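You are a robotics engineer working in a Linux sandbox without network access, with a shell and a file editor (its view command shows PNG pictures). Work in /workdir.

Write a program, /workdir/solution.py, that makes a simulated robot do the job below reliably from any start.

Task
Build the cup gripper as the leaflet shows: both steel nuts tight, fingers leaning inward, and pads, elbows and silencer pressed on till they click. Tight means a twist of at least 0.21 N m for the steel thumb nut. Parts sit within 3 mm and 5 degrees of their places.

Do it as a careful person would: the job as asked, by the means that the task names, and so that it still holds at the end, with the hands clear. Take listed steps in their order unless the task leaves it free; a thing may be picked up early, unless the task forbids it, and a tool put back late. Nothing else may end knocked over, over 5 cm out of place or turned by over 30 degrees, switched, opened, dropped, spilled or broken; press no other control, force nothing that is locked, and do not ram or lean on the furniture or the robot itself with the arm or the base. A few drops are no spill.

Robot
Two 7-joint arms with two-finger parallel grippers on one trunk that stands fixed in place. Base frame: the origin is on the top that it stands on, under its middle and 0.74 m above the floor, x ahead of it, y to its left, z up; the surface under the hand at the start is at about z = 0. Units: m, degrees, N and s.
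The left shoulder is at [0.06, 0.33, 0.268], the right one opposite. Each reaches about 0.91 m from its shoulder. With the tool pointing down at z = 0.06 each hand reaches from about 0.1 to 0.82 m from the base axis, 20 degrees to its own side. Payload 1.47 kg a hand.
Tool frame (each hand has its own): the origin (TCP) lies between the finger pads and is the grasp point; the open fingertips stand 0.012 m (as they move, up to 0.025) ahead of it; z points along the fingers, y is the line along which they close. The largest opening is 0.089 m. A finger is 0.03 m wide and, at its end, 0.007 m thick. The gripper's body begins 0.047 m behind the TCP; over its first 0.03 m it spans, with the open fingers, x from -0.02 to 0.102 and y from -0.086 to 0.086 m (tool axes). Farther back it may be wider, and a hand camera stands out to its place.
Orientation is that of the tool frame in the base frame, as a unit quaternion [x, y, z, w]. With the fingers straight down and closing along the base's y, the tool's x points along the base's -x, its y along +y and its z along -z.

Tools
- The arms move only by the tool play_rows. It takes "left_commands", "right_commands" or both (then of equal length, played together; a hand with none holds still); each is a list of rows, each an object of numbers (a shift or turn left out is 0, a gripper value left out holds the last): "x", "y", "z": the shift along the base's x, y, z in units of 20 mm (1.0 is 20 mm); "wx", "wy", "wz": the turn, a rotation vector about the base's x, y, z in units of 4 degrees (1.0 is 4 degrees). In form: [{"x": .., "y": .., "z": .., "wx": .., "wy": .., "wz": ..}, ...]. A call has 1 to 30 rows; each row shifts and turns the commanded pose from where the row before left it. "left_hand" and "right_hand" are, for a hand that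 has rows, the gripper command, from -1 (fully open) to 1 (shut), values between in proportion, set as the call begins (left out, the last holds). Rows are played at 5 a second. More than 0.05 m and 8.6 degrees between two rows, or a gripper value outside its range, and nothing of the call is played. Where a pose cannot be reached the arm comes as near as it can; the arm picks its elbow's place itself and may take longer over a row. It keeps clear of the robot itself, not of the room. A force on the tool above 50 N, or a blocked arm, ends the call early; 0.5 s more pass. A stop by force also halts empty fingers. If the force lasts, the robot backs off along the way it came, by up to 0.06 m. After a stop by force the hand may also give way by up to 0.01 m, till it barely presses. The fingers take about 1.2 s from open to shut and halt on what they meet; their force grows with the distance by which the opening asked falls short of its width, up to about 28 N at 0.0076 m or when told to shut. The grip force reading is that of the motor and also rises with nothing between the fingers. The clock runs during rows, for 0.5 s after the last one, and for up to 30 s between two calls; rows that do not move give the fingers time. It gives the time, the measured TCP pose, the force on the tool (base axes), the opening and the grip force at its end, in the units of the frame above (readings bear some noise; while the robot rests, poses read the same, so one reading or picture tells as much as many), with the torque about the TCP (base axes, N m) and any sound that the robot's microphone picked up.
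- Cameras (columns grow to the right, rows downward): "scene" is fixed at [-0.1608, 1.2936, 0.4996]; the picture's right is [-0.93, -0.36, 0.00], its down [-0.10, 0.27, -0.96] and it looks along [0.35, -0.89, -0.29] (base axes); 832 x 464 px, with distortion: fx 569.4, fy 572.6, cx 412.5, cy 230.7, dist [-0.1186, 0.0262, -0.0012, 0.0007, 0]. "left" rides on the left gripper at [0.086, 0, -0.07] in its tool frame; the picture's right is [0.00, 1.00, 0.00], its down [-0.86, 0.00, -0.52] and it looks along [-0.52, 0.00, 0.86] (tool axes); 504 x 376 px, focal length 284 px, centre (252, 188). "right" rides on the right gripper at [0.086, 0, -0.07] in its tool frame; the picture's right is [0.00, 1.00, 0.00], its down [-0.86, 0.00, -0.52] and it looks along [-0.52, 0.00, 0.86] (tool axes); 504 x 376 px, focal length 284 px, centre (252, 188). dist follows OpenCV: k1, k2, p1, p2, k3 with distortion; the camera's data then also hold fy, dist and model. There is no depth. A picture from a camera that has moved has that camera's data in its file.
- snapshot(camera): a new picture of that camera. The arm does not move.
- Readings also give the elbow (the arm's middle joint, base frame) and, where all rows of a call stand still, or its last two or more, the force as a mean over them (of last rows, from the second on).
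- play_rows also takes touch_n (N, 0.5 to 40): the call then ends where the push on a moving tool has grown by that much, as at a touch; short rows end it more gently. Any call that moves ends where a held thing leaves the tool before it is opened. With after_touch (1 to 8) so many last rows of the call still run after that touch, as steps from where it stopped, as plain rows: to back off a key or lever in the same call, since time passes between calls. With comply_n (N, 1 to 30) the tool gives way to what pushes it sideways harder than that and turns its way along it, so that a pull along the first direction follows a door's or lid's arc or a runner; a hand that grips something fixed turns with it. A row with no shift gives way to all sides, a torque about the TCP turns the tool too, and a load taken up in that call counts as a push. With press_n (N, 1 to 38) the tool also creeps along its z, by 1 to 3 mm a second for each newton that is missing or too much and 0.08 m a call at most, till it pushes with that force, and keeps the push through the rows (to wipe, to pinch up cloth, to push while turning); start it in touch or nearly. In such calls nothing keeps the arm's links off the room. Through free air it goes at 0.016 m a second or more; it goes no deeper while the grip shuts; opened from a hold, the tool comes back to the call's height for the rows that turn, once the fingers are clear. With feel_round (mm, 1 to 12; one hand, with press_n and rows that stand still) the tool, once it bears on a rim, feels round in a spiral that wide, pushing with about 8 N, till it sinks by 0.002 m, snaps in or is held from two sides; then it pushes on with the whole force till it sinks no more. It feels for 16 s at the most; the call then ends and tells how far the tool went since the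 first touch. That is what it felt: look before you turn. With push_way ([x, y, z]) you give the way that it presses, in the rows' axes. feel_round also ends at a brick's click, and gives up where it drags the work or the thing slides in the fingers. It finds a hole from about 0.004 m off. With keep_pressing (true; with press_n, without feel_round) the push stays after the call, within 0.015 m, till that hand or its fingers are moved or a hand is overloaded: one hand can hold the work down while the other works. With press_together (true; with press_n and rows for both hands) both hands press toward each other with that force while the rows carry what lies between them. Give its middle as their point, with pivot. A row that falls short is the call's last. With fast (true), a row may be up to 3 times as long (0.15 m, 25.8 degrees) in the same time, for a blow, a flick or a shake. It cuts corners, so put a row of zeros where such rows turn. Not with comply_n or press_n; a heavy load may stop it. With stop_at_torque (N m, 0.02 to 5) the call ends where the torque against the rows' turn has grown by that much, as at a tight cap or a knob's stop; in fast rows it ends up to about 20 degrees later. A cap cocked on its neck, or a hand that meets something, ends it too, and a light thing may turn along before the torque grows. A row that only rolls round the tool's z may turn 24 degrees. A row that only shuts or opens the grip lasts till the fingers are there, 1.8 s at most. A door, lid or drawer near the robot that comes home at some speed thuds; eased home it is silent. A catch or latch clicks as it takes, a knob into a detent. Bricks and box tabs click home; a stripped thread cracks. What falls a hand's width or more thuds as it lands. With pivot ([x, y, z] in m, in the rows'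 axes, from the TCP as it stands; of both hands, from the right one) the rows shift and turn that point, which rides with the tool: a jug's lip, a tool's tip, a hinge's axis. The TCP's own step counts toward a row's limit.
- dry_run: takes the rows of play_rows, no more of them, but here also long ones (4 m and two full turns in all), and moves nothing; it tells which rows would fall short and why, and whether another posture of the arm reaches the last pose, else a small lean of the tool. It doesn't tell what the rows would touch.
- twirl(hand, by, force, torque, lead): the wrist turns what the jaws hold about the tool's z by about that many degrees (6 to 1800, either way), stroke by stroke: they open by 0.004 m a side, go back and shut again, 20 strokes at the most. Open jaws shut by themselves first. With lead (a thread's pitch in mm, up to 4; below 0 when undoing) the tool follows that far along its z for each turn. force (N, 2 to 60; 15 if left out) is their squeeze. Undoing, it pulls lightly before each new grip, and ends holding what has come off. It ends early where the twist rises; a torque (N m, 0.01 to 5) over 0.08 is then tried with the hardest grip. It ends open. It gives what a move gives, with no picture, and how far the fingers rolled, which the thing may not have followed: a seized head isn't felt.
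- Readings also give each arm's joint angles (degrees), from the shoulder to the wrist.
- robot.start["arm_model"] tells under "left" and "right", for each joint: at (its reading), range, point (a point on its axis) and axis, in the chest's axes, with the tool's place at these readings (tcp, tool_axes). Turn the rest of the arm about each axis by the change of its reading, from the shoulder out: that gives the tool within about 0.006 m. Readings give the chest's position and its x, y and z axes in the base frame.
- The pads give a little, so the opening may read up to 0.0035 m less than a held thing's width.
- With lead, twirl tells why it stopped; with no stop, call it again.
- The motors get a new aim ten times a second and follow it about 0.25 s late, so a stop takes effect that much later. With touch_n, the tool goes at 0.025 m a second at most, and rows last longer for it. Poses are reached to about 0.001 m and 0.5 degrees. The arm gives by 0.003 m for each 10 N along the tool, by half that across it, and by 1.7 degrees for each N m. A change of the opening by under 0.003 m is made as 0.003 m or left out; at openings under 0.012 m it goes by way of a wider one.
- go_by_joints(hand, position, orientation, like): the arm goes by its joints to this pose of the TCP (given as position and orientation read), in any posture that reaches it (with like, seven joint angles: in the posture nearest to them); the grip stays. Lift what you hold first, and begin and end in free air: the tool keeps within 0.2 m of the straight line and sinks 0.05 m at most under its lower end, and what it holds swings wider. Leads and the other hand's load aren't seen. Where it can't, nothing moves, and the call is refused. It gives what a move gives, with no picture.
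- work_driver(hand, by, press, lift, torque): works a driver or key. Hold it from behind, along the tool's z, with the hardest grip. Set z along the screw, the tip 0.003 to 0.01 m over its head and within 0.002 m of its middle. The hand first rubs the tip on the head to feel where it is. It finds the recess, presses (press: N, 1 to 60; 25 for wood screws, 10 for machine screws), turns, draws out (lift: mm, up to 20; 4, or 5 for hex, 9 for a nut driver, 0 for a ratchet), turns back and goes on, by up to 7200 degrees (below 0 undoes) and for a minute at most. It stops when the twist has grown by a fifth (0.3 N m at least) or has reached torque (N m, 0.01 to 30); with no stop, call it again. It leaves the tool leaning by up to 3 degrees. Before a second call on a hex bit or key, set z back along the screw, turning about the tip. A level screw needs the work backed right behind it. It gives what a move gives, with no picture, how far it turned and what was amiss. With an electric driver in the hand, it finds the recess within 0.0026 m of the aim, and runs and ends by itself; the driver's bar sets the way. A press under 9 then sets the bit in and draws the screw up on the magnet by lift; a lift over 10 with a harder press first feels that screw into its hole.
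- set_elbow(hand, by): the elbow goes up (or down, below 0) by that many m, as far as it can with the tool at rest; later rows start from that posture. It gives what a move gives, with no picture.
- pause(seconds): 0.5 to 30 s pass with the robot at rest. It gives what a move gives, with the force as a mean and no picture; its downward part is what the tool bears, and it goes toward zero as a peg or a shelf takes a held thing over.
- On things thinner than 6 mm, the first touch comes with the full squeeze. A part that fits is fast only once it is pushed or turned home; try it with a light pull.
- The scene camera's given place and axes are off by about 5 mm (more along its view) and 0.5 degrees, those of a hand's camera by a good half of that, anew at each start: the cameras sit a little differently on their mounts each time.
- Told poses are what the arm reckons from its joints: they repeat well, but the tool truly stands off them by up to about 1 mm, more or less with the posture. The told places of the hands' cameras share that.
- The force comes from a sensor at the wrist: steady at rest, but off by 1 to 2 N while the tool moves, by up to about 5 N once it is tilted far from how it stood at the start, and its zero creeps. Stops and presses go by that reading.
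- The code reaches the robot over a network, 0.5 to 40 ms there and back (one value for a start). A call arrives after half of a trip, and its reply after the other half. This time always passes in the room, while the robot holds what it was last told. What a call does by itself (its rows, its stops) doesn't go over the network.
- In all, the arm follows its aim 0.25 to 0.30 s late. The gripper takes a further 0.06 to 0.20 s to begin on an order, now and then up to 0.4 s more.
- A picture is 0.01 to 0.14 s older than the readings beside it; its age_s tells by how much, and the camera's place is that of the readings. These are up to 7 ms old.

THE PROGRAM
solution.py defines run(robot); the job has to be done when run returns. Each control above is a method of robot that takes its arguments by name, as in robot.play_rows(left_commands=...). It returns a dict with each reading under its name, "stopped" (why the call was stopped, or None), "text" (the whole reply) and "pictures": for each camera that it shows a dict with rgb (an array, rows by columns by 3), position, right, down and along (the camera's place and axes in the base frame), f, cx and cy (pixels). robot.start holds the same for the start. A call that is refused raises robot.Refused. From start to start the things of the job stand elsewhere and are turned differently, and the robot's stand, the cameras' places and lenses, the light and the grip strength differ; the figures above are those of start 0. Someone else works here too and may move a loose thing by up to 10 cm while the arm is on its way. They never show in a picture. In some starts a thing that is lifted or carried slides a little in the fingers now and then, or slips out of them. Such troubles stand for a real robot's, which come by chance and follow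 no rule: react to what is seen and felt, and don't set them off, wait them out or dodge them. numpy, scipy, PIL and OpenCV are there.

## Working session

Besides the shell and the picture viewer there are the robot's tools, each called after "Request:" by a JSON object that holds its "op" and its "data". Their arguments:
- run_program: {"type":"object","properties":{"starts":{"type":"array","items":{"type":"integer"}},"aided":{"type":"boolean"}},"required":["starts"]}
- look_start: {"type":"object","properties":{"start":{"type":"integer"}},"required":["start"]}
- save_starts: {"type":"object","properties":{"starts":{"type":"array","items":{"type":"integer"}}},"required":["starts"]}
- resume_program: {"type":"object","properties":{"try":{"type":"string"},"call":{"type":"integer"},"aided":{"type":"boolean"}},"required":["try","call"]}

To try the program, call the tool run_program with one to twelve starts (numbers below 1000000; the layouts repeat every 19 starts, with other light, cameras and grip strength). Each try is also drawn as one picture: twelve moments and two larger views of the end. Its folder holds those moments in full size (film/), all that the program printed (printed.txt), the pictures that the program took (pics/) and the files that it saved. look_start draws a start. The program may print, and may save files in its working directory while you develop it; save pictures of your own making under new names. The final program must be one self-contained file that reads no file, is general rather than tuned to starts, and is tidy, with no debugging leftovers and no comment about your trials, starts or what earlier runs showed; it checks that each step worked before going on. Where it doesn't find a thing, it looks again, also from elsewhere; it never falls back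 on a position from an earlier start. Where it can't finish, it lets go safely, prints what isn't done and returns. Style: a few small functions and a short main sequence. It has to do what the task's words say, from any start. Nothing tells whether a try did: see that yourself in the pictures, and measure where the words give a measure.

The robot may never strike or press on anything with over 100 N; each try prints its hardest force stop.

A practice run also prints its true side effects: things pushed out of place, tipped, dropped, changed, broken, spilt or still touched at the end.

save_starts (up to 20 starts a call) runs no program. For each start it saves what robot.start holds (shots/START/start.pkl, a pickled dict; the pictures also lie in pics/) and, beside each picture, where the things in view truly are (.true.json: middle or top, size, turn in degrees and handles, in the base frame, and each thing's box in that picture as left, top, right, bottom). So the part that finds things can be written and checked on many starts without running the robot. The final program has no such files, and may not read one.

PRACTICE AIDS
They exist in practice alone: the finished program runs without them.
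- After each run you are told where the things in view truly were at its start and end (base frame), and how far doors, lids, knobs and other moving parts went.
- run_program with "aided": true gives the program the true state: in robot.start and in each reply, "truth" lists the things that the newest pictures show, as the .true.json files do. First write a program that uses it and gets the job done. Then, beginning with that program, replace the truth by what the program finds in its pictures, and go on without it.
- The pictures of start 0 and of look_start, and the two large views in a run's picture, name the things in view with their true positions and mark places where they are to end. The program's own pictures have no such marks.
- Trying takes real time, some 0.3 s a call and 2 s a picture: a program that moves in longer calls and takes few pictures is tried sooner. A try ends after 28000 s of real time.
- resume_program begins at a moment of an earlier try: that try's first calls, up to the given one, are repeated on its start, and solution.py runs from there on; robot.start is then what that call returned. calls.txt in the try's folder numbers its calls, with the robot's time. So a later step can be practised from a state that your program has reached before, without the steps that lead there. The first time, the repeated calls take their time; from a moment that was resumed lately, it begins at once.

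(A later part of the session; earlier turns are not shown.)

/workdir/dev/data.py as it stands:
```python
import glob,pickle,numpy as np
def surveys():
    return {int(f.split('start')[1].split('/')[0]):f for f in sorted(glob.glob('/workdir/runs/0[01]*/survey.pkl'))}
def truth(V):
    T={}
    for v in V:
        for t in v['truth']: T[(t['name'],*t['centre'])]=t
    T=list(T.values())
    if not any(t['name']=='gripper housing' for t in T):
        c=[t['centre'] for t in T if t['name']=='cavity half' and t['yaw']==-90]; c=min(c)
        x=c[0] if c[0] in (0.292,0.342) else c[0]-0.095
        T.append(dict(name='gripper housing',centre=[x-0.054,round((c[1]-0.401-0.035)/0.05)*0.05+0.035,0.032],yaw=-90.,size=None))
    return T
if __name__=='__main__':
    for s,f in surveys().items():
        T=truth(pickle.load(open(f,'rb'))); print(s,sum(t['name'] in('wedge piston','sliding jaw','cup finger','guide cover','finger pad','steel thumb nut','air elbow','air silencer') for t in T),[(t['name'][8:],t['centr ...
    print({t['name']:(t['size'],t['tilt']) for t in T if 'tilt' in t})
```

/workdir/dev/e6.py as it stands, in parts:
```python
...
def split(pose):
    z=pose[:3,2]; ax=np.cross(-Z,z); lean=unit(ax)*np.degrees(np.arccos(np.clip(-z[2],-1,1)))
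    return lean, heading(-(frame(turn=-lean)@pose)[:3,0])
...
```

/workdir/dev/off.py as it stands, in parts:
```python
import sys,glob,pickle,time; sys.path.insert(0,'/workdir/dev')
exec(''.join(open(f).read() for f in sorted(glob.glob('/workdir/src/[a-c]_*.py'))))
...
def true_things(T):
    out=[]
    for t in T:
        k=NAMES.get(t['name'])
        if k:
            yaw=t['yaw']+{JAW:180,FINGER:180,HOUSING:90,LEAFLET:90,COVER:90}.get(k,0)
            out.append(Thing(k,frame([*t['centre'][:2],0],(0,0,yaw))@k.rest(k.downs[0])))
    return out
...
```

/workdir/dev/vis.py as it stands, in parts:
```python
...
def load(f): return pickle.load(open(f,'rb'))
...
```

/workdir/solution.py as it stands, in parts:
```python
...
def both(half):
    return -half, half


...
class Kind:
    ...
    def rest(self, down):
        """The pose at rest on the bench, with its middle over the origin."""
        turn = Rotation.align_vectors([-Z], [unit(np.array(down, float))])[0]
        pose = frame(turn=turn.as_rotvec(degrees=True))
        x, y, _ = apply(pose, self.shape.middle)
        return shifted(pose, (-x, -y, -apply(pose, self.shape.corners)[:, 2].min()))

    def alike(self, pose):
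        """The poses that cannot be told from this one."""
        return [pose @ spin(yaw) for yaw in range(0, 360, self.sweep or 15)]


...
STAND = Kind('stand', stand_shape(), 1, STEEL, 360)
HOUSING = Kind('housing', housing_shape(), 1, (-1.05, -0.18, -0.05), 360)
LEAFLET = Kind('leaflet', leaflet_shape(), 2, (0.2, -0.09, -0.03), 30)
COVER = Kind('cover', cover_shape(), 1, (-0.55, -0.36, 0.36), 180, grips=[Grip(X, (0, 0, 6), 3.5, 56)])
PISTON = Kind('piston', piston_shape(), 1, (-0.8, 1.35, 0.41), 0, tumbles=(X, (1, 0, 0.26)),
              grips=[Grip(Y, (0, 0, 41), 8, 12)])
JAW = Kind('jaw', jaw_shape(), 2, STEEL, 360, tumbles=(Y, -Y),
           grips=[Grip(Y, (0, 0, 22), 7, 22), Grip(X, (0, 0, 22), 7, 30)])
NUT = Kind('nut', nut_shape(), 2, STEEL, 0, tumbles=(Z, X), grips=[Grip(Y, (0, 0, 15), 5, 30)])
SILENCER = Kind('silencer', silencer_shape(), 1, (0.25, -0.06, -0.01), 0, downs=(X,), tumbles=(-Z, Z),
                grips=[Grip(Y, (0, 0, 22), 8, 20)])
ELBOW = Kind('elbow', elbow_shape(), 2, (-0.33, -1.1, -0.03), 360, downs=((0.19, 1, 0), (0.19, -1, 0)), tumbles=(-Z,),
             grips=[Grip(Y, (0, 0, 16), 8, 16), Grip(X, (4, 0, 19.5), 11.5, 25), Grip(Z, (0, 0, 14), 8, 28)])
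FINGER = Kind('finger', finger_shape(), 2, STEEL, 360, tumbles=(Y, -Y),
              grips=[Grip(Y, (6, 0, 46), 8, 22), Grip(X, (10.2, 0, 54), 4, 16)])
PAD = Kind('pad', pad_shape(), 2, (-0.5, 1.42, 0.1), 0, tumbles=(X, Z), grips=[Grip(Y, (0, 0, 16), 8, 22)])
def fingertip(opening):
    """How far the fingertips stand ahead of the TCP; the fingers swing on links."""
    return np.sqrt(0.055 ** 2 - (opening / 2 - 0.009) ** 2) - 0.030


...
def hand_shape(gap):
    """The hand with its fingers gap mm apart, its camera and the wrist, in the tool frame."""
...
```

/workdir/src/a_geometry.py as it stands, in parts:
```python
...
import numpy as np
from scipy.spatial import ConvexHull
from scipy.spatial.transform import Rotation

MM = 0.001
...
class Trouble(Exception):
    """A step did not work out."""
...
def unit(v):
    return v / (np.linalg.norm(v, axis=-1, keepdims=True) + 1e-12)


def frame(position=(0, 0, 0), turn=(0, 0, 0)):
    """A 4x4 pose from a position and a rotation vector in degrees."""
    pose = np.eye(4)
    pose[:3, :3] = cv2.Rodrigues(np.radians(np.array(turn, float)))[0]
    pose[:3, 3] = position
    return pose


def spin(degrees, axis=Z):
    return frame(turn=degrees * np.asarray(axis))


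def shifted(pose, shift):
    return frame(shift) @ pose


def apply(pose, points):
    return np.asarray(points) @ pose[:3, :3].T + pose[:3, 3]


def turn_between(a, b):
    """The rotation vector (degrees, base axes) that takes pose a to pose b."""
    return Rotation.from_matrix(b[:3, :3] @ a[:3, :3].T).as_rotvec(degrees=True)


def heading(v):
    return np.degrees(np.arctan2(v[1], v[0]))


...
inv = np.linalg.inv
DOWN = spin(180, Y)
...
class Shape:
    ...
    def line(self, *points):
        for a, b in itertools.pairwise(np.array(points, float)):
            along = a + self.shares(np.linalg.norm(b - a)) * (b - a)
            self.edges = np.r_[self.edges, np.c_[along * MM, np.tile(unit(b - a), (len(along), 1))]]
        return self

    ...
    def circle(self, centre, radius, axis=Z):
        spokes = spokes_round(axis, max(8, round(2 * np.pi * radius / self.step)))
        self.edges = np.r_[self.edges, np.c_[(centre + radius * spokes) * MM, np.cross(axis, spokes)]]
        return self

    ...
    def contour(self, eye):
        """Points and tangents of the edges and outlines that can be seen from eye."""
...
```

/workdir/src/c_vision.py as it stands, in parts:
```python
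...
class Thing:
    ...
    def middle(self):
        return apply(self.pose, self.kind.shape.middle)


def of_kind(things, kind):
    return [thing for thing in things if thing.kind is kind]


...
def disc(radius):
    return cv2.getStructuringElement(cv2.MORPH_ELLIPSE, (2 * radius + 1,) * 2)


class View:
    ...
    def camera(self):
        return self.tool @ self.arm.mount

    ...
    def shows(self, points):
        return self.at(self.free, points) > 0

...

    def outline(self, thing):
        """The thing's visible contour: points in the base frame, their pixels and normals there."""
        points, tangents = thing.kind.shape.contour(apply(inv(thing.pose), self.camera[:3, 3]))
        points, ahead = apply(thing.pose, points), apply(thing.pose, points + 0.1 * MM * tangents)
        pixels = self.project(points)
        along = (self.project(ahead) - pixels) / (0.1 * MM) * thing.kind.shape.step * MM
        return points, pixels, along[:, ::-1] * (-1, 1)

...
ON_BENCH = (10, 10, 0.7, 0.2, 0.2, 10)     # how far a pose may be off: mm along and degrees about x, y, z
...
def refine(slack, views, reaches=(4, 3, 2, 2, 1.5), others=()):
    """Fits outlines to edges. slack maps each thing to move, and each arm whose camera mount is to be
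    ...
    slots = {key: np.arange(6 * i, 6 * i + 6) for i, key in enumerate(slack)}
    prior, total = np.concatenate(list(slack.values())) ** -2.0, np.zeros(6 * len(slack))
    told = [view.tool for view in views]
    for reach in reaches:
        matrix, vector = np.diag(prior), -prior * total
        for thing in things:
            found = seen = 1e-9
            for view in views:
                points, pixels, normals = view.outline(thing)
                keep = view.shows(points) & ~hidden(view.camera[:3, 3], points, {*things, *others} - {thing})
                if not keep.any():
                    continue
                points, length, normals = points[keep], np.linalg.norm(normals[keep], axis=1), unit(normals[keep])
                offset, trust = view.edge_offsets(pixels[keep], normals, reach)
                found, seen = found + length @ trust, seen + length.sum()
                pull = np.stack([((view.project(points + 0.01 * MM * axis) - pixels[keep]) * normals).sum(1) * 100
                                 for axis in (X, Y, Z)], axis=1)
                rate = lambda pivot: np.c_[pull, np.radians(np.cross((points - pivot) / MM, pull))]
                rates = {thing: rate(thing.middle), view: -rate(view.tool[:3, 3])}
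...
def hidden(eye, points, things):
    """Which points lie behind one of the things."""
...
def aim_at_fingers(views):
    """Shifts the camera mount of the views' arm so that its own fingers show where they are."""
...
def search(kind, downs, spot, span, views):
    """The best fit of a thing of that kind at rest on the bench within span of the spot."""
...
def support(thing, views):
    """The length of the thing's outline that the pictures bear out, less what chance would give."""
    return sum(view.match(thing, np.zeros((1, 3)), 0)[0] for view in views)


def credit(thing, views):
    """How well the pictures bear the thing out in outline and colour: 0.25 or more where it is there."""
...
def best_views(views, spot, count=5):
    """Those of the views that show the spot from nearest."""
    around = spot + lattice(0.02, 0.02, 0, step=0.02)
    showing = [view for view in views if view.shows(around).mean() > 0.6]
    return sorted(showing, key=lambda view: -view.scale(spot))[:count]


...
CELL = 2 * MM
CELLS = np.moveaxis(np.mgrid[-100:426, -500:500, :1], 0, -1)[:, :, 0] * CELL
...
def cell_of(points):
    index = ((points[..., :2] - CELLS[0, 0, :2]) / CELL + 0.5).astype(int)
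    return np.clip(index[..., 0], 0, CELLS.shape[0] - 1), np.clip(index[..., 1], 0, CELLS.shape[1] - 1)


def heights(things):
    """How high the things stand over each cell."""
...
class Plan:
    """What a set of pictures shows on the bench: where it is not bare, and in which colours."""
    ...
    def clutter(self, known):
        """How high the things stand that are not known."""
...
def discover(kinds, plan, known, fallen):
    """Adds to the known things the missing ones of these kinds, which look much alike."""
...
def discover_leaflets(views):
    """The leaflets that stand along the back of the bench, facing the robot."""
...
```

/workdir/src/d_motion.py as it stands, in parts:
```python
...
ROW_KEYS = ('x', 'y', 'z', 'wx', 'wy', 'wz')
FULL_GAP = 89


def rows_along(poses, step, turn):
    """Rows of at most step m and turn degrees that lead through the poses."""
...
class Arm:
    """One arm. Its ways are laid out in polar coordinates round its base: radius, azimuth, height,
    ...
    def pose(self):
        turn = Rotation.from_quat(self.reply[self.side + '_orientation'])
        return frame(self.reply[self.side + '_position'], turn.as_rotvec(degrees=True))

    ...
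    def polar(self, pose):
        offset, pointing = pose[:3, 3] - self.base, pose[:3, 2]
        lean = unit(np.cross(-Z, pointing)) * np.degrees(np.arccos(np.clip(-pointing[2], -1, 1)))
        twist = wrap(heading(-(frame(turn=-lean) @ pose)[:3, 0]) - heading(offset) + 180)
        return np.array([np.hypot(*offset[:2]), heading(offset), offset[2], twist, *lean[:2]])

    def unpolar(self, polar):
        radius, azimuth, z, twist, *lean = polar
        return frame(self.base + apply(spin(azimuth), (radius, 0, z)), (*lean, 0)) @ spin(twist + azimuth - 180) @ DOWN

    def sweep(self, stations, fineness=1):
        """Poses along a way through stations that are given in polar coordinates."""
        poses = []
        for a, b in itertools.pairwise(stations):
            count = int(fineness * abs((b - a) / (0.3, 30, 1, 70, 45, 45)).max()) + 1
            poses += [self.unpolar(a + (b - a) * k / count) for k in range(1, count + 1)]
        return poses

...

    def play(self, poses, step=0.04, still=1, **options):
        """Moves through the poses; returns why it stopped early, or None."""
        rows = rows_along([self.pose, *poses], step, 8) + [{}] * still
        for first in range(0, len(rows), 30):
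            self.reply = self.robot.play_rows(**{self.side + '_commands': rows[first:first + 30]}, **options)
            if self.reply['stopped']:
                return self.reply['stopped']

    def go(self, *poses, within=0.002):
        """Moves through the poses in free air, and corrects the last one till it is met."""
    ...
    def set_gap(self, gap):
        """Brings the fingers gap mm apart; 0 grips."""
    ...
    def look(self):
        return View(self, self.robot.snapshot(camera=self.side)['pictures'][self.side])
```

```bash
cd /workdir && grep -v '^\.$' runs/012_start3/printed.txt | cut -c1-330
```

```text
0.109 -6   0  a28  a58  a54  a29  a31  a32  a34  a33  a59  a47  a26 
0.109 -6  20  a19  a36  a61  a54  a85  a83  b66  a49  a56  a30  a12 
0.109 -6  35  a56  a34  a67  a71  b99  b99  b91  a57  a51  a30  a58 
0.109 -6  55  a52  a32  a83  a85  b99  b99  b99  a67  a42  a27  a51 
0.109 -6 -20  a69  a65  a45  a24  a59   ok  a60  a25  a59  a76  a70 
0.109 -6 -35  a91  a70  a38  a25  a55   ok  a56  a28  a56  a77  b99 
0.127 45   0  c13  a34  a47  a 6  b71* b72* b75* a17  a50  a10  a20 
0.127 45  20  a78  a58  a67  a33  b73  a84  a64  a38  a43  a60  a76*
0.127 45  35   ok  a60  a64  a55  a36  a20  a89  a46  a34  a57   ok 
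0.127 45  55   ok  a46  a68  a91  a85  a56  a99  a54  a17  a57   ok 
0.127 45 -20  a61  a54  a34  a59   ok   ok   ok  a58  a53  a58  b74 
0.127 45 -35  a79  a58  a23  a58   ok   ok   ok  a54  a49  a81  b27 
0.128 103   0  c15  a41  a54  b71  b71* b71* b72* a31  a59  b74  a25 
0.128 103  20  a 8* a55  a73  a50  b11  a12  a69  a36  a46   ok  a66 
0.128 103  35   ok  a60  a82  b58  a83  a50  a 6  a48  a28   ok   ok 
0.128 103  55  a12* a54  a20  a67  a37  a79  a12  a55  a59   ok   ok 
0.128 103 -20  b62  a56  a37   ok   ok   ok   ok  a55  a65  a84  b15 
0.128 103 -35  a84  a59  a22   ok   ok   ok   ok  a55  a64  b57  b79 
0.16 45   0  c69* b21* b21* b21* b21* b27* b28* b29* b29* b29* b28*
0.16 45  20   ok   ok   ok  b62  b55  a78  b46  a21*  ok   ok   ok 
0.16 45  35   ok   ok   ok  a78  b 7  b99  a84  b12   ok   ok   ok 
0.16 45  55   ok   ok   ok  a25  a81  d57  b90  a14   ok   ok   ok 
0.16 45 -20  a50  a18*  ok   ok   ok   ok   ok   ok   ok  b67  b54 
0.16 45 -35  a78  a24   ok   ok   ok   ok   ok   ok   ok  a79  b 8 
0.168 -0.342   0  a15  e64  e76  a16  a42  e57  e18  e22  e20  e 9  a37 
0.168 -0.342  35  f70  f30  e65  a11  a26  e50  e92  e99  e99  e99  f99 
0.168 -0.342 -35  e85  e99  e99  e99  f99  f39  f69  f35   ok  a 9  a26 
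0.15 -0.24   0  e43  e34  e81  e50  e43  e46  e42  e42  e50  e50  e38 
0.15 -0.24  35  e22  e42  e38* e34* e15*  ok  e39  e94  e99  e99  e76 
0.15 -0.24 -35  e35  e84  e99  e99  e86  f31  a22  a63   ok   ok   ok 
0.031 -0.205   0  e99  e99  e99  e99  e99  e99  e99  e99  e99  e99  e99 
0.031 -0.205  35  e99  e99  e99  e99* e99* e99* e86  a72* e99  e99  e99 
0.031 -0.205 -35   ok  e99* e99  e99  e99  e99  e99  e96  e72  e45   ok 
0.152 -0.221   0  e33  e29  e69  e55  e31  e36  e35  e26  e40  e40  e26 
0.152 -0.221  35  a10  e26* e30* e27* e16*  ok  e10* e77  e99  e99  e70 
0.152 -0.221 -35   ok  e64  e99  e99  e87  e31  a10   ok   ok   ok   ok 
0.2 -0.25   0   ok   ok  e 8  e11   ok   ok   ok   ok   ok   ok   ok 
0.2 -0.25  35  f42   ok   ok   ok   ok   ok  e27  e71  e99  e74  f30 
0.2 -0.25 -35  e12  e71  e99  e74  f28  f76  f43   ok   ok   ok   ok 
a right hand would fall short: row 3, 4 (row 3: the arm would meet the robot's body; short by 0.028 m and 8.0 degrees; no clear posture reaches the last pose from here)
b right hand would fall short: row 2, 3 (row 2: joint 2, 4 at its end (1 is at the shoulder); short by 0.066 m and 14.0 degrees; no clear posture reaches the last pose from here)
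c right hand would fall short: row 4, 5 (row 4: joint 4, 7 at its end (1 is at the shoulder); short by 0.013 m and 2.0 degrees; no clear posture reaches the last pose from here; it does with the tool turned by [-29.0, 8.0, 0.0] degrees about the base axes)
d right hand would fall short: row 3, 4, 5 (row 3: joint 4 at its end (1 is at the shoulder); short by 0.057 m and 13.0 degrees; no clear posture reaches the last pose from here)
e left hand would fall short: row 5, 6 (row 5: the arm would meet the other arm; short by 0.064 m and 10.0 degrees; no clear posture reaches the last pose from here)
f left hand would fall short: row 4, 5, 6 (row 4: the arm is stretched; short by 0.07 m and 14.0 degrees; no clear posture reaches the last pose from here)
```

```bash
cd /workdir
python - <<'EOF'
s=open('src/c_vision.py').read()
s=s.replace('''    def outline(self, thing):
        """The thing's visible contour: points in the base frame, their pixels and normals there."""
        points, tangents = thing.kind.shape.contour(apply(inv(thing.pose), self.camera[:3, 3]))
''','''    def outline(self, thing, others=()):
        """The thing's contour where the others do not hide it: points, their pixels and normals there."""
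        points, tangents = thing.kind.shape.contour(apply(inv(thing.pose), self.camera[:3, 3]))
        seen = ~hidden(self.camera[:3, 3], apply(thing.pose, points), set(others) - {thing})
        points, tangents = points[seen], tangents[seen]
''')
s=s.replace('''                points, pixels, normals = view.outline(thing)
                keep = view.shows(points) & ~hidden(view.camera[:3, 3], points, {*things, *others} - {thing})
''','''                points, pixels, normals = view.outline(thing, [*things, *others])
                keep = view.shows(points)
''')
open('src/c_vision.py','w').write(s)

s=open('src/d_motion.py').read()
a=s.index('    def sweep('); b=s.index('    def play(')
s=s[:a]+'''    def sweep(self, stations):
        """Poses some 2 cm apart along a way through the stations."""
        poses = stations[:1]
        for a, b in itertools.pairwise(map(self.polar, stations)):
            count = int(abs((b - a) / (0.02, 3, 0.04, 8, 8, 8)).max()) + 1
            poses += [self.unpolar(a + (b - a) * k / count) for k in range(1, count + 1)]
        return poses

    def strain(self, pose):
        """How near the pose is to the ends of the arm's range, or to the robot itself; infinite beyond them."""
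        wrist = apply(pose, -0.28 * Z)
        shares = np.array([(self.polar(shifted(pose, wrist - pose[:3, 3]))[0] - 0.44) / 0.262, self.polar(pose)[3] / 172])
        nearest = np.linalg.norm(apply(pose, HAND_MARKS)[:, None, :2] - COLUMNS, axis=2).min()
        return 2 * (shares ** 6).sum() + max(0, 0.17 - nearest) * 30 if abs(shares).max() < 1 else np.inf

    def reaches(self, poses):
        """Whether the arm can follow the poses."""
        marks = [poses[round(i)] for i in np.linspace(0, len(poses) - 1, min(len(poses), 30))]
        try:
            reply = self.robot.dry_run(**{self.side + '_commands': rows_along([self.pose, *marks], 1, 180)})
        except self.robot.Refused:
            return False
        return 'fall short' not in reply['text']

'''+s[b:]
s=s.replace("FULL_GAP = 89\n","""FULL_GAP = 89
COLUMNS = np.array([(0.06, 0.33), (0.06, -0.33), (0, 0)])              # the arms' bases and the mast
HAND_MARKS = np.array([(0, 0, -0.06), (0.05, 0, -0.08), (0, 0, -0.2)])
""")
s+='''

class Ground:
    """The heights that a hand has to stay above, widened by three margins."""

    def __init__(self, things, clutter):
        self.tops = np.maximum(heights(things), clutter)
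        self.layers = [cv2.dilate(self.tops, disc(cells)) for cells in (7, 4, 2)]

    def dip(self, tool, cloud, layer=0):
        """How deep points of the tool frame lie in the ground; those far from the fingertips count lower."""
        points = apply(tool, cloud)
        return (self.layers[layer][cell_of(points)] - points[:, 2] + 0.05 * np.maximum(-cloud[:, 2], 0)).max()

    def crowding(self, tool, gap):
        """0 where the hand has ample room, more where it has little, infinite where it would touch."""
        cloud = hand_shape(gap).cloud
        return next((cost for layer, cost in enumerate((0, 1, 3)) if self.dip(tool, cloud, layer) < -0.3 * MM), np.inf)

    def route(self, arm, start, goal, cloud):
        """Poses from start to goal that pass in front of the robot and 2.5 cm over all that is on the way."""
        porches = [shifted(pose, max(0, 0.26 - pose[0, 3]) * X) for pose in (start, goal)]
        near = np.linalg.norm(start[:3, 3] - goal[:3, 3]) < 0.06 and np.linalg.norm(turn_between(start, goal)) < 30
        poses = arm.sweep([start, goal] if near else [start, *porches, goal])
        levels = maximum_filter1d([pose[2, 3] + self.dip(pose, cloud) + 0.025 for pose in poses], 5)
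        levels = np.maximum(levels, [pose[2, 3] for pose in poses])
        levels = np.minimum(np.maximum.accumulate(levels), np.maximum.accumulate(levels[::-1])[::-1])
        return [shifted(pose, (level - pose[2, 3]) * Z) for pose, level in zip(poses, levels)] + [goal]
'''
open('src/d_motion.py','w').write(s)
s=open('src/a_geometry.py').read()
s=s.replace("from scipy.spatial import ConvexHull\n","from scipy.ndimage import maximum_filter1d\nfrom scipy.spatial import ConvexHull\n")
open('src/a_geometry.py','w').write(s)
EOF
cat > src/e_bench.py <<'EOF'


# ---------------------------------------------------------------- keeping track of the bench

LOOKOUTS = [(0.40, -50, 0), (0.40, -18, 0), (0.40, 14, 0), (0.42, 44, 0), (0.42, 72, 0),
            (0.36, 70, 140), (0.34, 38, 140), (0.34, 5, 140), (0.34, -30, 140)]     # radius, azimuth, twist
LOOKALIKES = [PISTON], [PAD], [ELBOW], [JAW, NUT, SILENCER, FINGER]
MOUNT_PLAY = (0.3, 0.3, 0.3, 0.4, 0.4, 0.4)
IN_SEAT = (1, 1, 0.7, 0.2, 0.2, 1)


def levelled(pose, z=0.0):
    return frame((*pose[:2, 3], z), heading(pose[:3, 0]) * Z)


def cloud_of(gap, part=None, held=None):
    """Points on the hand and on what it holds, in the tool frame."""
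    hand = hand_shape(gap).cloud
    return hand if part is None else np.r_[hand, apply(held, part.kind.shape.cloud)]


class Bench:
    """The two arms, and what is known of the things before them."""

    def __init__(self, robot):
        self.arms = [Arm(robot, 'left'), Arm(robot, 'right')]
        self.stand, self.things = Thing(STAND, np.eye(4)), []
        self.built = []        # the housing and the parts that sit on it, in order
        self.clutter = np.zeros(CELLS.shape[:2], 'float32')
        self.surveys = 0

    def loose(self, kind):
        return [part for part in of_kind(self.things, kind) if part not in self.built]

    def ground(self, without=None, stand=False):
        return Ground([thing for thing in self.things + [self.stand] * stand if thing is not without], self.clutter)

    def travel(self, arm, goal, within=0.002):
        cloud = cloud_of(round(arm.opening / MM), arm.load, arm.held)
        arm.go(*self.ground(arm.load).route(arm, arm.pose, goal, cloud), within=within)

    def park(self, arm):
        if np.linalg.norm(arm.pose - arm.home) > 0.05:
            self.travel(arm, arm.home)

    def look_round(self, arm):
        """Pictures from above all round the arm; each survey takes them from other places."""
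        offset, views = (0, -14, -7)[self.surveys % 3], []
        arm.set_gap(FULL_GAP)
        for radius, azimuth, twist in LOOKOUTS:
            lookout = arm.unpolar((radius + offset / 400, (azimuth + offset) * arm.inward, 0.31, twist * arm.inward, 0, 0))
            arm.go(*arm.sweep([arm.pose, lookout @ spin(15, Y)]))
            views.append(arm.look())
        arm.go(*arm.sweep([arm.pose, arm.home]))
        return views

    def survey(self):
        """Looks over the whole bench, and finds the things that are not where they were known."""
        for arm in self.arms:
            self.park(arm)
        rounds = [self.look_round(arm) for arm in self.arms]
        if not self.surveys:
            for views in rounds:
                aim_at_fingers(views)
        plan, known = Plan(rounds[0] + rounds[1]), [self.stand]
        for thing in self.things:
            views = plan.views if thing.kind is LEAFLET else best_views(plan.views, thing.middle)
            if thing in self.built or thing.kind is LEAFLET or self.confirm(thing, views):
                known.append(thing)
        for kinds in [HOUSING], [COVER]:
            discover(kinds, plan, known, False)
        if not self.surveys:
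            refine({**dict.fromkeys(known[1:], ON_BENCH), **dict.fromkeys(self.arms, MOUNT_PLAY)}, plan.views)
            known += discover_leaflets(plan.views)
        for kinds in LOOKALIKES:
            discover(kinds, plan, known, self.surveys > 0)
        self.things, self.built = known[1:], self.built or of_kind(known, HOUSING)
        self.clutter = plan.clutter(known)
        self.surveys += 1

    def confirm(self, part, views):
        """Corrects a loose part's pose by the views; False if they do not show it there."""
        if not views:
            return False
        refine({part: ON_BENCH}, views, others=self.things)
        downs = [part.pose[2, :3] * -1]
        rival = search(part.kind, downs, part.middle, 0.01, views)
        if support(rival, views) > 1.15 * support(part, views):
            part.pose, part.score = rival.pose, rival.score
        return credit(part, views) > 0.28

    def track_housing(self, view):
        """Corrects the housing's pose by the view; what sits on it goes along."""
        housing = self.built[0]
        seats = [inv(housing.pose) @ part.pose for part in self.built]

        def carry():
            for part, seat in zip(self.built[1:], seats[1:]):
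                part.pose = housing.pose @ seat

        housing.pose = levelled(housing.pose)
        carry()
        refine({housing: ON_BENCH}, [view], (6, 4, 3, 2, 2, 1.5), self.things)
        carry()
        if housing.score < 0.25:
            raise Trouble('the housing is not where it was')


def track_load(arm, view):
    """Corrects the pose of the part in the fingers, which may have slid."""
    view, part = copy(view), Thing(arm.load.kind, arm.held)
    view.tool = np.eye(4)
    refine({part: (1, 0.3, 0.5, 0.2, 1, 0.2)}, [view])
    arm.held, arm.load.score = part.pose, part.score
    arm.load.pose = arm.pose @ arm.held
EOF
cat > src/f_plan.py <<'EOF'


# ---------------------------------------------------------------- choosing how to carry a part

@dataclass(eq=False)
class Hold:
    """A way to take a part."""
    tool: np.ndarray       # the tool's pose in the part's frame as the fingers shut
    held: np.ndarray       # the part's pose in the tool frame once they have
    width: float
    pitch: float           # the tool's lean about the line of closing; above 0 the camera is raised
    skew: float            # how far the fingers stand askew to the part
    cost: float

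    @property
    def gap(self):
        return round(self.width + 14 + abs(self.skew) / 2)


@dataclass(eq=False)
class Move:
    arm: Arm
    hold: Hold
    target: np.ndarray     # where the part is to go
    cost: float


def upright(pose):
    return pose[2, 2] > 0.95


def tool_at(point, across, pitch, grip):
    """The tool's pose with a point between its pads, as deep as the bench and the part allow."""
    sin, cos = np.sin(np.radians(pitch)), np.cos(np.radians(pitch))
    share = min(grip.depth, point[2] / MM - 1.5) / (15 * abs(sin) + grip.depth * cos)
    on_pad = (np.sign(-pitch) * 15 * (1 - share) * MM, 0, fingertip(grip.width * MM) - grip.depth * share * MM)
    return frame(point, (across - 90) * Z) @ DOWN @ spin(pitch, Y) @ frame(-np.array(on_pad))


def holds(kind, pose, pitches, skews=(0,)):
    """The ways to take a part with fingers that close along a level line."""
    for twin, (rank, grip) in itertools.product(kind.alike(pose), enumerate(kind.grips)):
        across = twin[:3, :3] @ grip.across
        if abs(across[2]) < 0.22:
            roll = np.degrees(np.cross(across, unit(across * (1, 1, 0))))
            twin = frame(twin[:3, 3], roll) @ shifted(twin, -twin[:3, 3])
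            point = apply(twin, np.array(grip.point) * MM)
            flips = (0, 180) if kind.sweep == 360 else (0,)
            for flip, pitch, skew in itertools.product(flips, pitches, skews if kind.sweep or not upright(pose) else (0,)):
                square, tool = (tool_at(point, heading(across) + flip + turn, pitch, grip) for turn in (0, skew))
                cost = rank + abs(pitch) / 40 + abs(skew) / 6
                yield Hold(inv(pose) @ tool, inv(square) @ twin, grip.width, pitch, skew, cost)


class Planner:
    """Finds the next move that brings a part to its slot, if need be by way of a free spot on the bench."""

    def __init__(self, bench, part, slot):
        self.bench, self.part, self.slot = bench, part, slot
        self.ground, self.efforts, self.takeable = bench.ground(part, stand=True), {}, {}

    def effort(self, arm, tool, gap):
        key = arm, (tool.round(3) + 0.0).tobytes(), gap
        if key not in self.efforts:
            strain = arm.strain(tool)
            self.efforts[key] = strain + self.ground.crowding(tool, gap) if strain < np.inf else strain
        return self.efforts[key]

    def picks(self, pose, pitches, skews=(0,)):
        for hold, arm in itertools.product(holds(self.part.kind, pose, pitches, skews), self.bench.arms):
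            cost = hold.cost + self.effort(arm, pose @ hold.tool, hold.gap)
            if cost < np.inf:
                yield Move(arm, hold, pose, cost)

    def moves(self, picks, targets):
        """The ways to go on from the picks to the targets, which come with their costs; the best first."""
        found = []
        for pick, (target, cost) in itertools.product(picks, targets):
            tool = target @ inv(pick.hold.held)
            cost += pick.cost + self.effort(pick.arm, tool, round(pick.hold.width + 12))
            if cost < np.inf:
                found.append(Move(pick.arm, pick.hold, target, cost))
        return sorted(found, key=lambda move: move.cost)

    def direct(self, pose):
        targets = [(twin, 0) for twin in self.part.kind.alike(self.slot)]
        return self.moves(self.picks(pose, (0,)), targets) if upright(pose) else []

    def free_spots(self):
        """Some places near the part that have room all round."""
        room = cv2.distanceTransform((self.ground.tops == 0).astype('uint8'), cv2.DIST_L2, 5) * CELL
        worth = np.minimum(room, 0.1) - 0.08 * np.linalg.norm(CELLS - self.part.middle, axis=2)
        reach = np.min([np.linalg.norm(CELLS - arm.base, axis=2) for arm in self.bench.arms], axis=0)
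        worth[(room < self.part.kind.shape.radius + 0.015) | (abs(reach - 0.38) > 0.14) | (CELLS[..., 0] < 0.14)] = -1
        for _ in range(5):
            best = np.unravel_index(worth.argmax(), worth.shape)
            if worth[best] > -1:
                yield CELLS[best], -20 * worth[best]
            worth[np.linalg.norm(CELLS - CELLS[best], axis=2) < 0.11] = -1

    def outlook(self, pose):
        """What it would cost to go on from this pose."""
        if upright(pose):
            return min((move.cost for move in self.direct(pose)), default=np.inf)
        return 8 + min((pick.cost for pick in self.picks(pose, (55, -35)) if abs(pick.hold.held[1, 2]) < 0.5), default=np.inf)

    def staged(self):
        kind, pose, targets = self.part.kind, self.part.pose, []
        downs = [-Z] if upright(pose) else [-Z, -pose[2, :3]]
        for (spot, cost), down in itertools.product(self.free_spots(), downs):
            poses = [frame(spot, yaw * Z) @ kind.rest(down) for yaw in range(0, 360, 30)]
            targets += [(target, cost + self.outlook(target)) for target in poses]
        return self.moves(self.picks(pose, (0, 20, -20, 35, -35, 55), (0, 12, -12, 24, -24, 36, -36)), targets)

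    def works(self, move):
        """Whether the robot itself finds the move within reach."""
        arm, hold = move.arm, move.hold
        if self.takeable.get((arm, hold), 3) == 0:
            return False
        self.bench.park(next(other for other in self.bench.arms if other is not arm))
        ground, pick, place = self.bench.ground(self.part), self.part.pose @ hold.tool, move.target @ inv(hold.held)
        there = ground.route(arm, arm.pose, above(pick), cloud_of(hold.gap)) + [pick] * 3
        if (arm, hold) not in self.takeable and not arm.reaches(there):
            self.takeable[arm, hold] = 0
            return False
        self.takeable[arm, hold] = self.takeable.get((arm, hold), 3) - 1
        onward = ground.route(arm, above(pick), above(place), cloud_of(hold.gap, self.part, hold.held))
        return arm.reaches(there + onward + [place] * 3)


def above(pose, height=0.045):
    return shifted(pose, height * Z)


def choose_move(bench, parts, slot):
    """The part to take next, the move, and whether it ends in the slot."""
    planners = [Planner(bench, part, slot) for part in parts]
    for final in True, False:
        options = [(planner, move) for planner in planners
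                   for move in (planner.direct(planner.part.pose) if final else planner.staged())]
        for planner, move in sorted(options, key=lambda option: option[1].cost):
            if planner.works(move):
                return planner.part, move, final
    raise Trouble(f'no arm can carry the {parts[0].kind.name}')
EOF
cat > src/g_job.py <<'EOF'


# ---------------------------------------------------------------- handling

def pick_up(bench, part, move):
    """Takes the part after a close look; False if it does not lie as the move was planned for."""
    arm, hold, planned = move.arm, move.hold, part.pose
    arm.set_gap(hold.gap)
    bench.travel(arm, above(part.pose @ hold.tool))
    if not bench.confirm(part, [arm.look()]):
        bench.things.remove(part)
        raise Trouble(f'the {part.kind.name} is not where it was')
    part.pose = min(part.kind.alike(part.pose), key=lambda twin: np.linalg.norm(turn_between(planned, twin)))
    if np.linalg.norm(part.pose[:3, 3] - planned[:3, 3]) > 0.005 or np.linalg.norm(turn_between(planned, part.pose)) > 9:
        return False
    tool = part.pose @ hold.tool
    if arm.play([above(tool, 0.004)], step=0.005, touch_n=5):
        raise Trouble(f'the fingers met something on the way down to the {part.kind.name}')
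    arm.go(tool, within=0.0005)
    arm.set_gap(0)
    if not -5 < arm.opening / MM - hold.width < 3 + abs(hold.skew) / 2:
        raise Trouble(f'the fingers missed the {part.kind.name}')
    arm.load, arm.held = part, hold.held
    if not hold.skew:
        arm.held = shifted(hold.held, (inv(arm.pose) @ tool)[:3, 3] * (1, 0, 1))
    arm.go(above(arm.pose))
    return True


def let_go(arm):
    if arm.load:
        arm.load.pose = arm.pose @ arm.held
    arm.set_gap(min(arm.opening / MM + 12, FULL_GAP))
    arm.load = None
    arm.go(above(arm.pose))


def set_down(bench, arm, target):
    part, tool = arm.load, target @ inv(arm.held)
    bench.travel(arm, above(tool))
    arm.play([above(tool, 0.008)], step=0.005, still=0, touch_n=4) or arm.play([above(tool, -0.004)], step=0.001, touch_n=2)
    let_go(arm)
    part.pose = target


# ---------------------------------------------------------------- the job

@dataclass
class Step:
    name: str
    kind: Kind
    parent: int            # what it sits on: 0 is the housing, 1 the part of the first step, and so on
    place: tuple           # in mm, in the parent's frame
    yaw: float = 0
    push: float = 10       # in N
    clicks: bool = False

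    def slot(self, bench):
        return bench.built[self.parent].pose @ frame(np.array(self.place) * MM, self.yaw * Z)


STEPS = [
    Step('piston', PISTON, 0, (0, 0, 6)),
    Step('right jaw', JAW, 0, (0, -44, 24), 90),
    Step('left jaw', JAW, 0, (0, 44, 24), -90),
    Step('cover', COVER, 0, (0, 0, 36)),
    Step('right nut', NUT, 0, (0, -100, 48)),
    Step('left nut', NUT, 0, (0, 100, 48)),
    Step('silencer', SILENCER, 0, (-50.3, 0, 16), push=32, clicks=True),
    Step('right elbow', ELBOW, 0, (-50.3, -48.2, 16), 180, push=32, clicks=True),
    Step('left elbow', ELBOW, 0, (-50.3, 48.2, 16), 180, push=32, clicks=True),
    Step('right finger', FINGER, 2, (0, 0, 30)),
    Step('left finger', FINGER, 3, (0, 0, 30)),
    Step('right pad', PAD, 10, (10.2, 0, 58), push=32, clicks=True),
    Step('left pad', PAD, 11, (10.2, 0, 58), push=32, clicks=True),
]


def aim(bench, arm, step, turn):
    """The tool's pose with its load in the slot, from a look at both."""
    view = arm.look()
    track_load(arm, view)
    bench.track_housing(view)
    if step.parent:
        refine({bench.built[step.parent]: IN_SEAT}, [view], others=bench.things)
    return step.slot(bench) @ turn @ inv(arm.held)


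def insert(bench, arm, step, target):
    part, turn = arm.load, inv(step.slot(bench)) @ target
    seat = target @ inv(arm.held)
    rim = bench.ground(part).dip(seat, apply(arm.held, part.kind.shape.cloud), 2)
    bench.travel(arm, above(seat, rim + 0.02))
    seat = aim(bench, arm, step, turn)
    arm.go(above(seat, rim + 0.005), within=0.00025)
    arm.play([above(seat, -0.002)], step=0.002, touch_n=4)
    depth = lambda: arm.pose[2, 3] - seat[2, 3]
    if step.kind is NUT:
        if depth() > 0.012:
            arm.play([], still=3, press_n=10, feel_round=3)
        for _ in range(5):
            arm.reply = arm.robot.twirl(hand=arm.side, by=900, force=15, torque=0.27, lead=1.25)
            if arm.reply['stopped']:
                break
    elif step.clicks or depth() > 0.0015:
        arm.play([], still=3, press_n=step.push, feel_round=3)
    if depth() > 0.003:
        raise Trouble(f'the {step.name} did not go home')
    let_go(arm)
    part.pose = step.slot(bench) @ turn
    bench.built.append(part)
    view = arm.look()
    bench.track_housing(view)
    refine({part: IN_SEAT}, [view], others=bench.things)


def install(bench, step):
    for _ in range(6):
        try:
            if not bench.built or not bench.loose(step.kind):
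                bench.survey()
                continue
            part, move, final = choose_move(bench, bench.loose(step.kind), step.slot(bench))
            if not pick_up(bench, part, move):
                continue
            if final:
                return insert(bench, move.arm, step, move.target)
            set_down(bench, move.arm, move.target)
        except Trouble as trouble:
            print(f'{step.name}: {trouble}')
            if any(arm.load for arm in bench.arms):
                raise
    raise Trouble(f'the {step.name} is not in place')


def run(robot):
    bench = Bench(robot)
    for step in STEPS:
        install(bench, step)
    for arm in bench.arms:
        bench.park(arm)
EOF
cat > dev/debug.py <<'EOF'


# ---- development instrumentation (never part of the final program)
import pickle as _pk, time as _time, traceback as _tb
_LOG = open('log.txt', 'w', buffering=1); _ST = dict(n=0, robot=None, bench=None, pending=None, t=0, dry=0, truth=None)
np.set_printoptions(precision=1, suppress=True, linewidth=200)
def _log(*a): print(f"[{_ST['t']:6.1f} c{_ST.get('calls',0)}]", *a, file=_LOG)
def _draw(v, things):
    k = 2; a = cv2.resize(v.rgb[:, :, ::-1], None, fx=k, fy=k, interpolation=cv2.INTER_CUBIC); a = (255 * a.clip(0, 1) ** 0.7).astype('uint8')
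    for t in things:
        if t.kind in (LEAFLET, STAND): continue
        for p in v.outline(t, things)[1]:
            if abs(p).max() < 2000: cv2.circle(a, tuple(int(q) for q in ((p + 0.5) * k - 0.5) * 16), 10, (0, 0, 255), -1, cv2.LINE_AA, 4)
    return a
def _flush():
    if _ST['pending']:
        n, v, raw = _ST['pending']; _ST['pending'] = None; b = _ST['bench']
        if v.tool[2, 3] < 0.29: cv2.imwrite(f'v{n:03d}.jpg', _draw(v, b.things), [1, 88])
        raw.update(things=[(t.kind.name, t.pose, t.score) for t in b.things], built=[b.things.index(t) for t in b.built if t in b.things], mount=v.arm.mount, held_after=v.arm.held)
        _pk.dump(raw, open(f'v{n:03d}.pkl', 'wb'))
class _Spy:
    def __init__(s, r): s._r = r; s.start = r.start; s.Refused = r.Refused
    def __getattr__(s, name):
        def call(**kw):
            if name != 'dry_run': _flush()
            else: _ST['dry'] += 1
            rep = getattr(s._r, name)(**kw); _ST['t'] = rep.get('time_s', _ST['t']); _ST['calls'] = _ST.get('calls', 0) + 1
            if name == 'snapshot': _ST['pic'] = rep['pictures'][kw['camera']]; _ST['truth'] = rep.get('truth')
            opts = {k: v for k, v in kw.items() if not k.endswith(('commands', '_hand'))}
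            extra = [l for l in rep['text'].split('\n') if not l.startswith(('time_s', 'left_', 'right_', 'chest', 'head pan', 'left joints', 'right joints', 'truth'))]
            if name not in ('dry_run', 'snapshot') and (opts or rep['stopped'] or extra):
                side = kw.get('hand') or ('left' if 'left_commands' in kw else 'right')
                _log('   ', name, opts, 'pos', np.array(rep[side + '_position']) * 1000, 'F', rep[side + '_wrist_force'], 'open', rep[side + '_opening'], '|', ' / '.join(extra)[:420])
            return rep
        return call
_look = Arm.look
def _look2(arm):
    v = _look(arm); _ST['n'] += 1
    _ST['pending'] = (_ST['n'], v, dict(side=arm.side, pic=_ST['pic'], tool=v.tool, opening=arm.opening, truth=_ST['truth'], held=arm.held if arm.load else None, load=arm.load and arm.load.kind.name))
    return v
Arm.look = _look2
def _wrap(owner, name, before=None, after=None):
    get, put = (owner.get, owner.__setitem__) if isinstance(owner, dict) else (lambda n: getattr(owner, n), lambda n, f: setattr(owner, n, f))
    f = get(name)
    if f is None: return
    def g(*a, **k):
        memo = before(*a, **k) if before else None
        try: out = f(*a, **k)
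        except Trouble as e: _log('TROUBLE in', name, e); raise
        after and after(memo, out, *a, **k); return out
    put(name, g)
def _d(a, b): return f'{(b[:3,3]-a[:3,3])*1000} {turn_between(a,b)}'
G = globals()
_wrap(Bench, '__init__', after=lambda m, o, b, r: _ST.update(bench=b))
_wrap(Bench, 'survey', after=lambda m, o, b: _log('survey', ' '.join(f'{t.kind.name[:4]}({t.middle[0]*1000:.0f},{t.middle[1]*1000:.0f} {t.score:.2f})' for t in b.things if t not in b.built[1:])))
_wrap(Bench, 'confirm', lambda b, p, v: p.pose, lambda m, o, b, p, v: len(v) == 1 and _log(f"  v{_ST['n']} confirm", p.kind.name, o, f'{p.score:.2f}', _d(m, p.pose)))
_wrap(Bench, 'track_housing', lambda b, *a: b.built[0].pose, lambda m, o, b, *a: _log(f"  v{_ST['n']} housing {b.built[0].score:.2f}", _d(m, b.built[0].pose), f'z {b.built[0].pose[2,3]*1000:.1f}'))
_wrap(G, 'track_load', lambda a, v: a.held, lambda m, o, a, v: _log(f"  v{_ST['n']} load {a.load.score:.2f}", _d(m, a.held)))
_wrap(G, 'choose_move', lambda *a: (_time.process_time(), _ST['dry']), lambda m, o, *a: _log('move', o[0].kind.name, o[0].middle * 1000, o[1].arm.side, 'FINAL' if o[2] else f'stage {o[1].target[:3,3]*1000} up={upright(o[1].target)}', f'w{o[1].hold.width} pitch {o[1].hold.pitch} skew {o[1].hold.skew} cost {o[1].cost:.1f}', 'pick', o[1].arm.polar(o[0].pose @ o[1].hold.tool) * [1000, 1, 1000, 1, 1, 1], 'place', o[1].arm.polar(o[1].target @ inv(o[1].hold.held)) * [1000, 1, 1000, 1, 1, 1], f"{_time.process_time()-m[0]:.0f}s {_ST['dry']-m[1]} dry"))
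_wrap(G, 'pick_up', after=lambda m, o, b, p, mv: _log('  picked', o, f'opening {mv.arm.opening*1000:.1f}'))
_wrap(G, 'aim', after=lambda m, o, b, a, s, t: _log('  seat', o[:3, 3] * 1000, f'parent {b.built[s.parent].score:.2f}'))
_wrap(G, 'install', lambda b, s: _log('=====', s.name), lambda m, o, b, s: _log('  done', s.name, f'{b.built[-1].score:.2f}', (inv(s.slot(b)) @ b.built[-1].pose)[:3, 3] * 1000))
for _n in ('insert', 'set_down', 'let_go', 'recover'): _wrap(G, _n)
_run = run
def run(robot):
    try: _run(_Spy(robot))
    except Exception: _log(_tb.format_exc()); print(_tb.format_exc()[-600:])
    _flush()
EOF
cat > build.sh <<'EOF'
#!/bin/sh
# ./build.sh dev -> with instrumentation
cd /workdir; cat src/*.py > solution.py; [ "$1" = dev ] && cat dev/debug.py >> solution.py; python -m py_compile solution.py; wc -l solution.py
EOF
chmod +x build.sh; ./build.sh dev; grep -n "def get" -A3 dev/off.py | head -5
```

```text
1319 solution.py
17:def get(s):
18-    V=load(surveys()[s]); arms={k:FakeArm(k) for k in ('left','right')}; views=[]
19-    for v in V:
20-        a=arms[v['side']]; a.pose=v['tool']; a.opening=v['opening']; views.append(View(a,v['pic']))
```

```bash
cd /workdir && cat > dev/t16.py <<'EOF'
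import sys,glob,pickle,time; sys.path.insert(0,'/workdir/dev')
src=open('/workdir/dev/off.py').read().replace('[a-c]_','[a-z]_'); exec(src)
class Fake:
    class Refused(Exception): pass
    def __init__(s): s.start=load('/workdir/shots/0/start.pkl')
    def dry_run(s,**k): return {'text':'ok'}
def put(arm,pose):
    arm.reply=dict(arm.reply); arm.reply[arm.side+'_position']=pose[:3,3]; arm.reply[arm.side+'_orientation']=Rotation.from_matrix(pose[:3,:3]).as_quat()
Arm.go=lambda arm,*p,**k: put(arm,p[-1])
for s in map(int,sys.argv[1:]):
    b=Bench(Fake()); b.things=true_things(truth(load(surveys()[s]))); b.built=of_kind(b.things,HOUSING); print('start',s)
    for a in b.arms: put(a,a.home)
    for step in STEPS:
        for k in range(4):
            t=time.time()
            try: part,mv,final=choose_move(b,b.loose(step.kind),step.slot(b))
            except Trouble as e: print('  !!',e); break
            f=lambda p:(mv.arm.polar(p)*[1000,1,1000,1,1,1])[:4].round().astype(int)
            print(f'  {step.name:13s}',mv.arm.side[0],'FINAL' if final else f'stage {(mv.target[:2,3]*1000).round()} {upright(mv.target)}',f'w{mv.hold.width} p{mv.hold.pitch} s{mv.hold.skew} c{mv.cost:.1f}',f(part.pose@mv.hold.tool),f(mv.target@inv(mv.hold.held)),f'{time.time()-t:.0f}s')
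            part.pose=mv.target
            if final: b.built.append(part); break
EOF
export OMP_NUM_THREADS=1 OPENBLAS_NUM_THREADS=1; timeout 550 python dev/t16.py 22
```

```text
start 22
  piston        r FINAL w12 p0 s0 c0.1 [602  69  58   1] [415  62  64  -2] 0s
  right jaw     l FINAL w22 p0 s0 c0.8 [638 -71  40 133] [392 -60  64 -30] 0s
  left jaw      l FINAL w22 p0 s0 c1.9 [556 -81  40  43] [319 -52  64 -38] 0s
  cover         r FINAL w56 p0 s0 c0.0 [478  47  23  50] [415  62  60  28] 0s
  right nut     r FINAL w30 p0 s0 c0.0 [373  25  35  -2] [330  53  83   7] 0s
  left nut      r stage [ 368. -448.] True w30 p-35 s0 c0.0 [114  -6  39   6] [335 -21  39  21] 1s
  left nut      r FINAL w30 p0 s0 c0.0 [330 -21  35   6] [505  67  83  -7] 0s
  silencer      l stage [390. 258.] True w20 p-35 s0 c1.9 [342 -11  31  62] [334  -9  28 -81] 3s
  silencer      l FINAL w20 p0 s0 c3.0 [338 -12  39  -3] [329 -64  55  64] 0s
  right elbow   l stage [380. 181.] True w25 p55 s0 c4.2 [ 157  -40   28 -132] [362 -22  31  52] 6s
  right elbow   l FINAL w16 p0 s0 c3.0 [353 -25  33 -35] [373 -67  49  67] 0s
  left elbow    r stage [383. 155.] False w28 p0 s0 c10.3 [455  78  26  56] [574  55  26 -36] 3s
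  left elbow    r stage [450. 232.] True w25 p55 s0 c5.1 [561  54  28  55] [669  56  31 123] 3s
  left elbow    l FINAL w16 p0 s0 c3.2 [402 -14  33 104] [287 -59  49  59] 0s
  right finger  r FINAL w22 p0 s0 c0.0 [358   9  63  53] [382  59 117  31] 0s
  left finger   r FINAL w22 p0 s0 c0.4 [ 266   37   63 -118] [449  64 117  26] 0s
  right pad     l FINAL w22 p0 s0 c1.0 [459 -77  33   7] [383 -59 145  -1] 0s
  left pad      l FINAL w22 p0 s0 c1.3 [383 -75  33  65] [327 -53 145  -7] 0s
```

Request:
{"op": "run_program", "data": {"starts": [22], "aided": true}}

```text
start 22: the program ran to its end; ended at 443 s after 207 calls; force stops 0; side effects: cg jaw1 is still touched; picture: runs/013_start22/film.png
truly, at the start (base frame, m): wedge piston middle [0.274, 0.233, 0.024], turned 55.0 degrees; sliding jaw middle [0.152, -0.221, 0.021], turned 142.0 degrees; cup finger middle [0.272, -0.173, 0.038], turned -81.0 degrees; sliding jaw middle [0.263, -0.278, 0.021], turned 62.0 degrees; cup finger middle [0.411, -0.276, 0.038], turned -118.0 degrees; guide cover middle [0.384, 0.021, 0.006], turned 97.0 degrees; finger pad middle [0.164, -0.117, 0.013], turned -85.0 degrees; finger pad middle [0.157, -0.04, 0.013], turned -145.0 degrees; steel thumb nut middle [0.398, -0.173, 0.011], turned 113.0 degrees; air elbow middle [0.163, 0.226, 0.007], turned -72.0 degrees; steel thumb nut middle [0.168, -0.342, 0.011], turned -105.0 degrees; air elbow middle [0.155, 0.113, 0.007], turned -35.0 degrees; air silencer middle [0.39, 0.258, 0.01], turned 51.0 degrees; gripper leaflet middle [0.563, -0.131, 0.133], turned -88.0 degrees; gripper housing middle [0.238, 0.035, 0.032], turned -90.0 degrees; cavity half middle [0.292, 0.437, 0.044], turned -90.0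 degrees
truly, at the end (base frame, m): wedge piston middle [0.254, 0.036, 0.03], turned 44.0 degrees; sliding jaw middle [0.255, -0.003, 0.045], turned -89.0 degrees; cup finger middle [0.272, -0.173, 0.038], turned -81.0 degrees; sliding jaw middle [0.253, 0.075, 0.045], turned 92.0 degrees; cup finger middle [0.411, -0.276, 0.038], turned -118.0 degrees; guide cover middle [0.384, 0.021, 0.006], turned 97.0 degrees; finger pad middle [0.164, -0.117, 0.013], turned -85.0 degrees; finger pad middle [0.157, -0.04, 0.013], turned -145.0 degrees; steel thumb nut middle [0.398, -0.173, 0.011], turned 113.0 degrees; air elbow middle [0.163, 0.226, 0.007], turned -72.0 degrees; steel thumb nut middle [0.168, -0.342, 0.011], turned -105.0 degrees; air elbow middle [0.155, 0.113, 0.007], turned -35.0 degrees; air silencer middle [0.39, 0.258, 0.01], turned 51.0 degrees; gripper housing middle [0.235, 0.036, 0.032], turned -89.0 degrees; cavity half middle [0.292, 0.437, 0.044], turned -90.0 degrees; gripper leaflet middle [0.563, -0.131, 0.133], turned -88.0 degrees
right jaw: the jaw is not where it was
left jaw: the left jaw did not go home
solution.py", line 1317, in run
    try: _run(_Spy(robot))
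         ~~~~^^^^^^^^^^^^^
  File "solution.py", line 1249, in run
    install(bench, step)
    ~~~~~~~^^^^^^^^^^^^^
  File "solution.py", line 1299, in g
    try: out = f(*a, **k)
               ~^^^^^^^^^
  File "solution.py", line 1237, in install
    return insert(bench, move.arm, step, move.target)
  File "solution.py", line 1299, in g
    try: out = f(*a, **k)
               ~^^^^^^^^^
  File "solution.py", line 1218, in insert
    raise Trouble(f'the {step.name} did not go home')
<run_path>.Trouble: the left jaw did not go home
```

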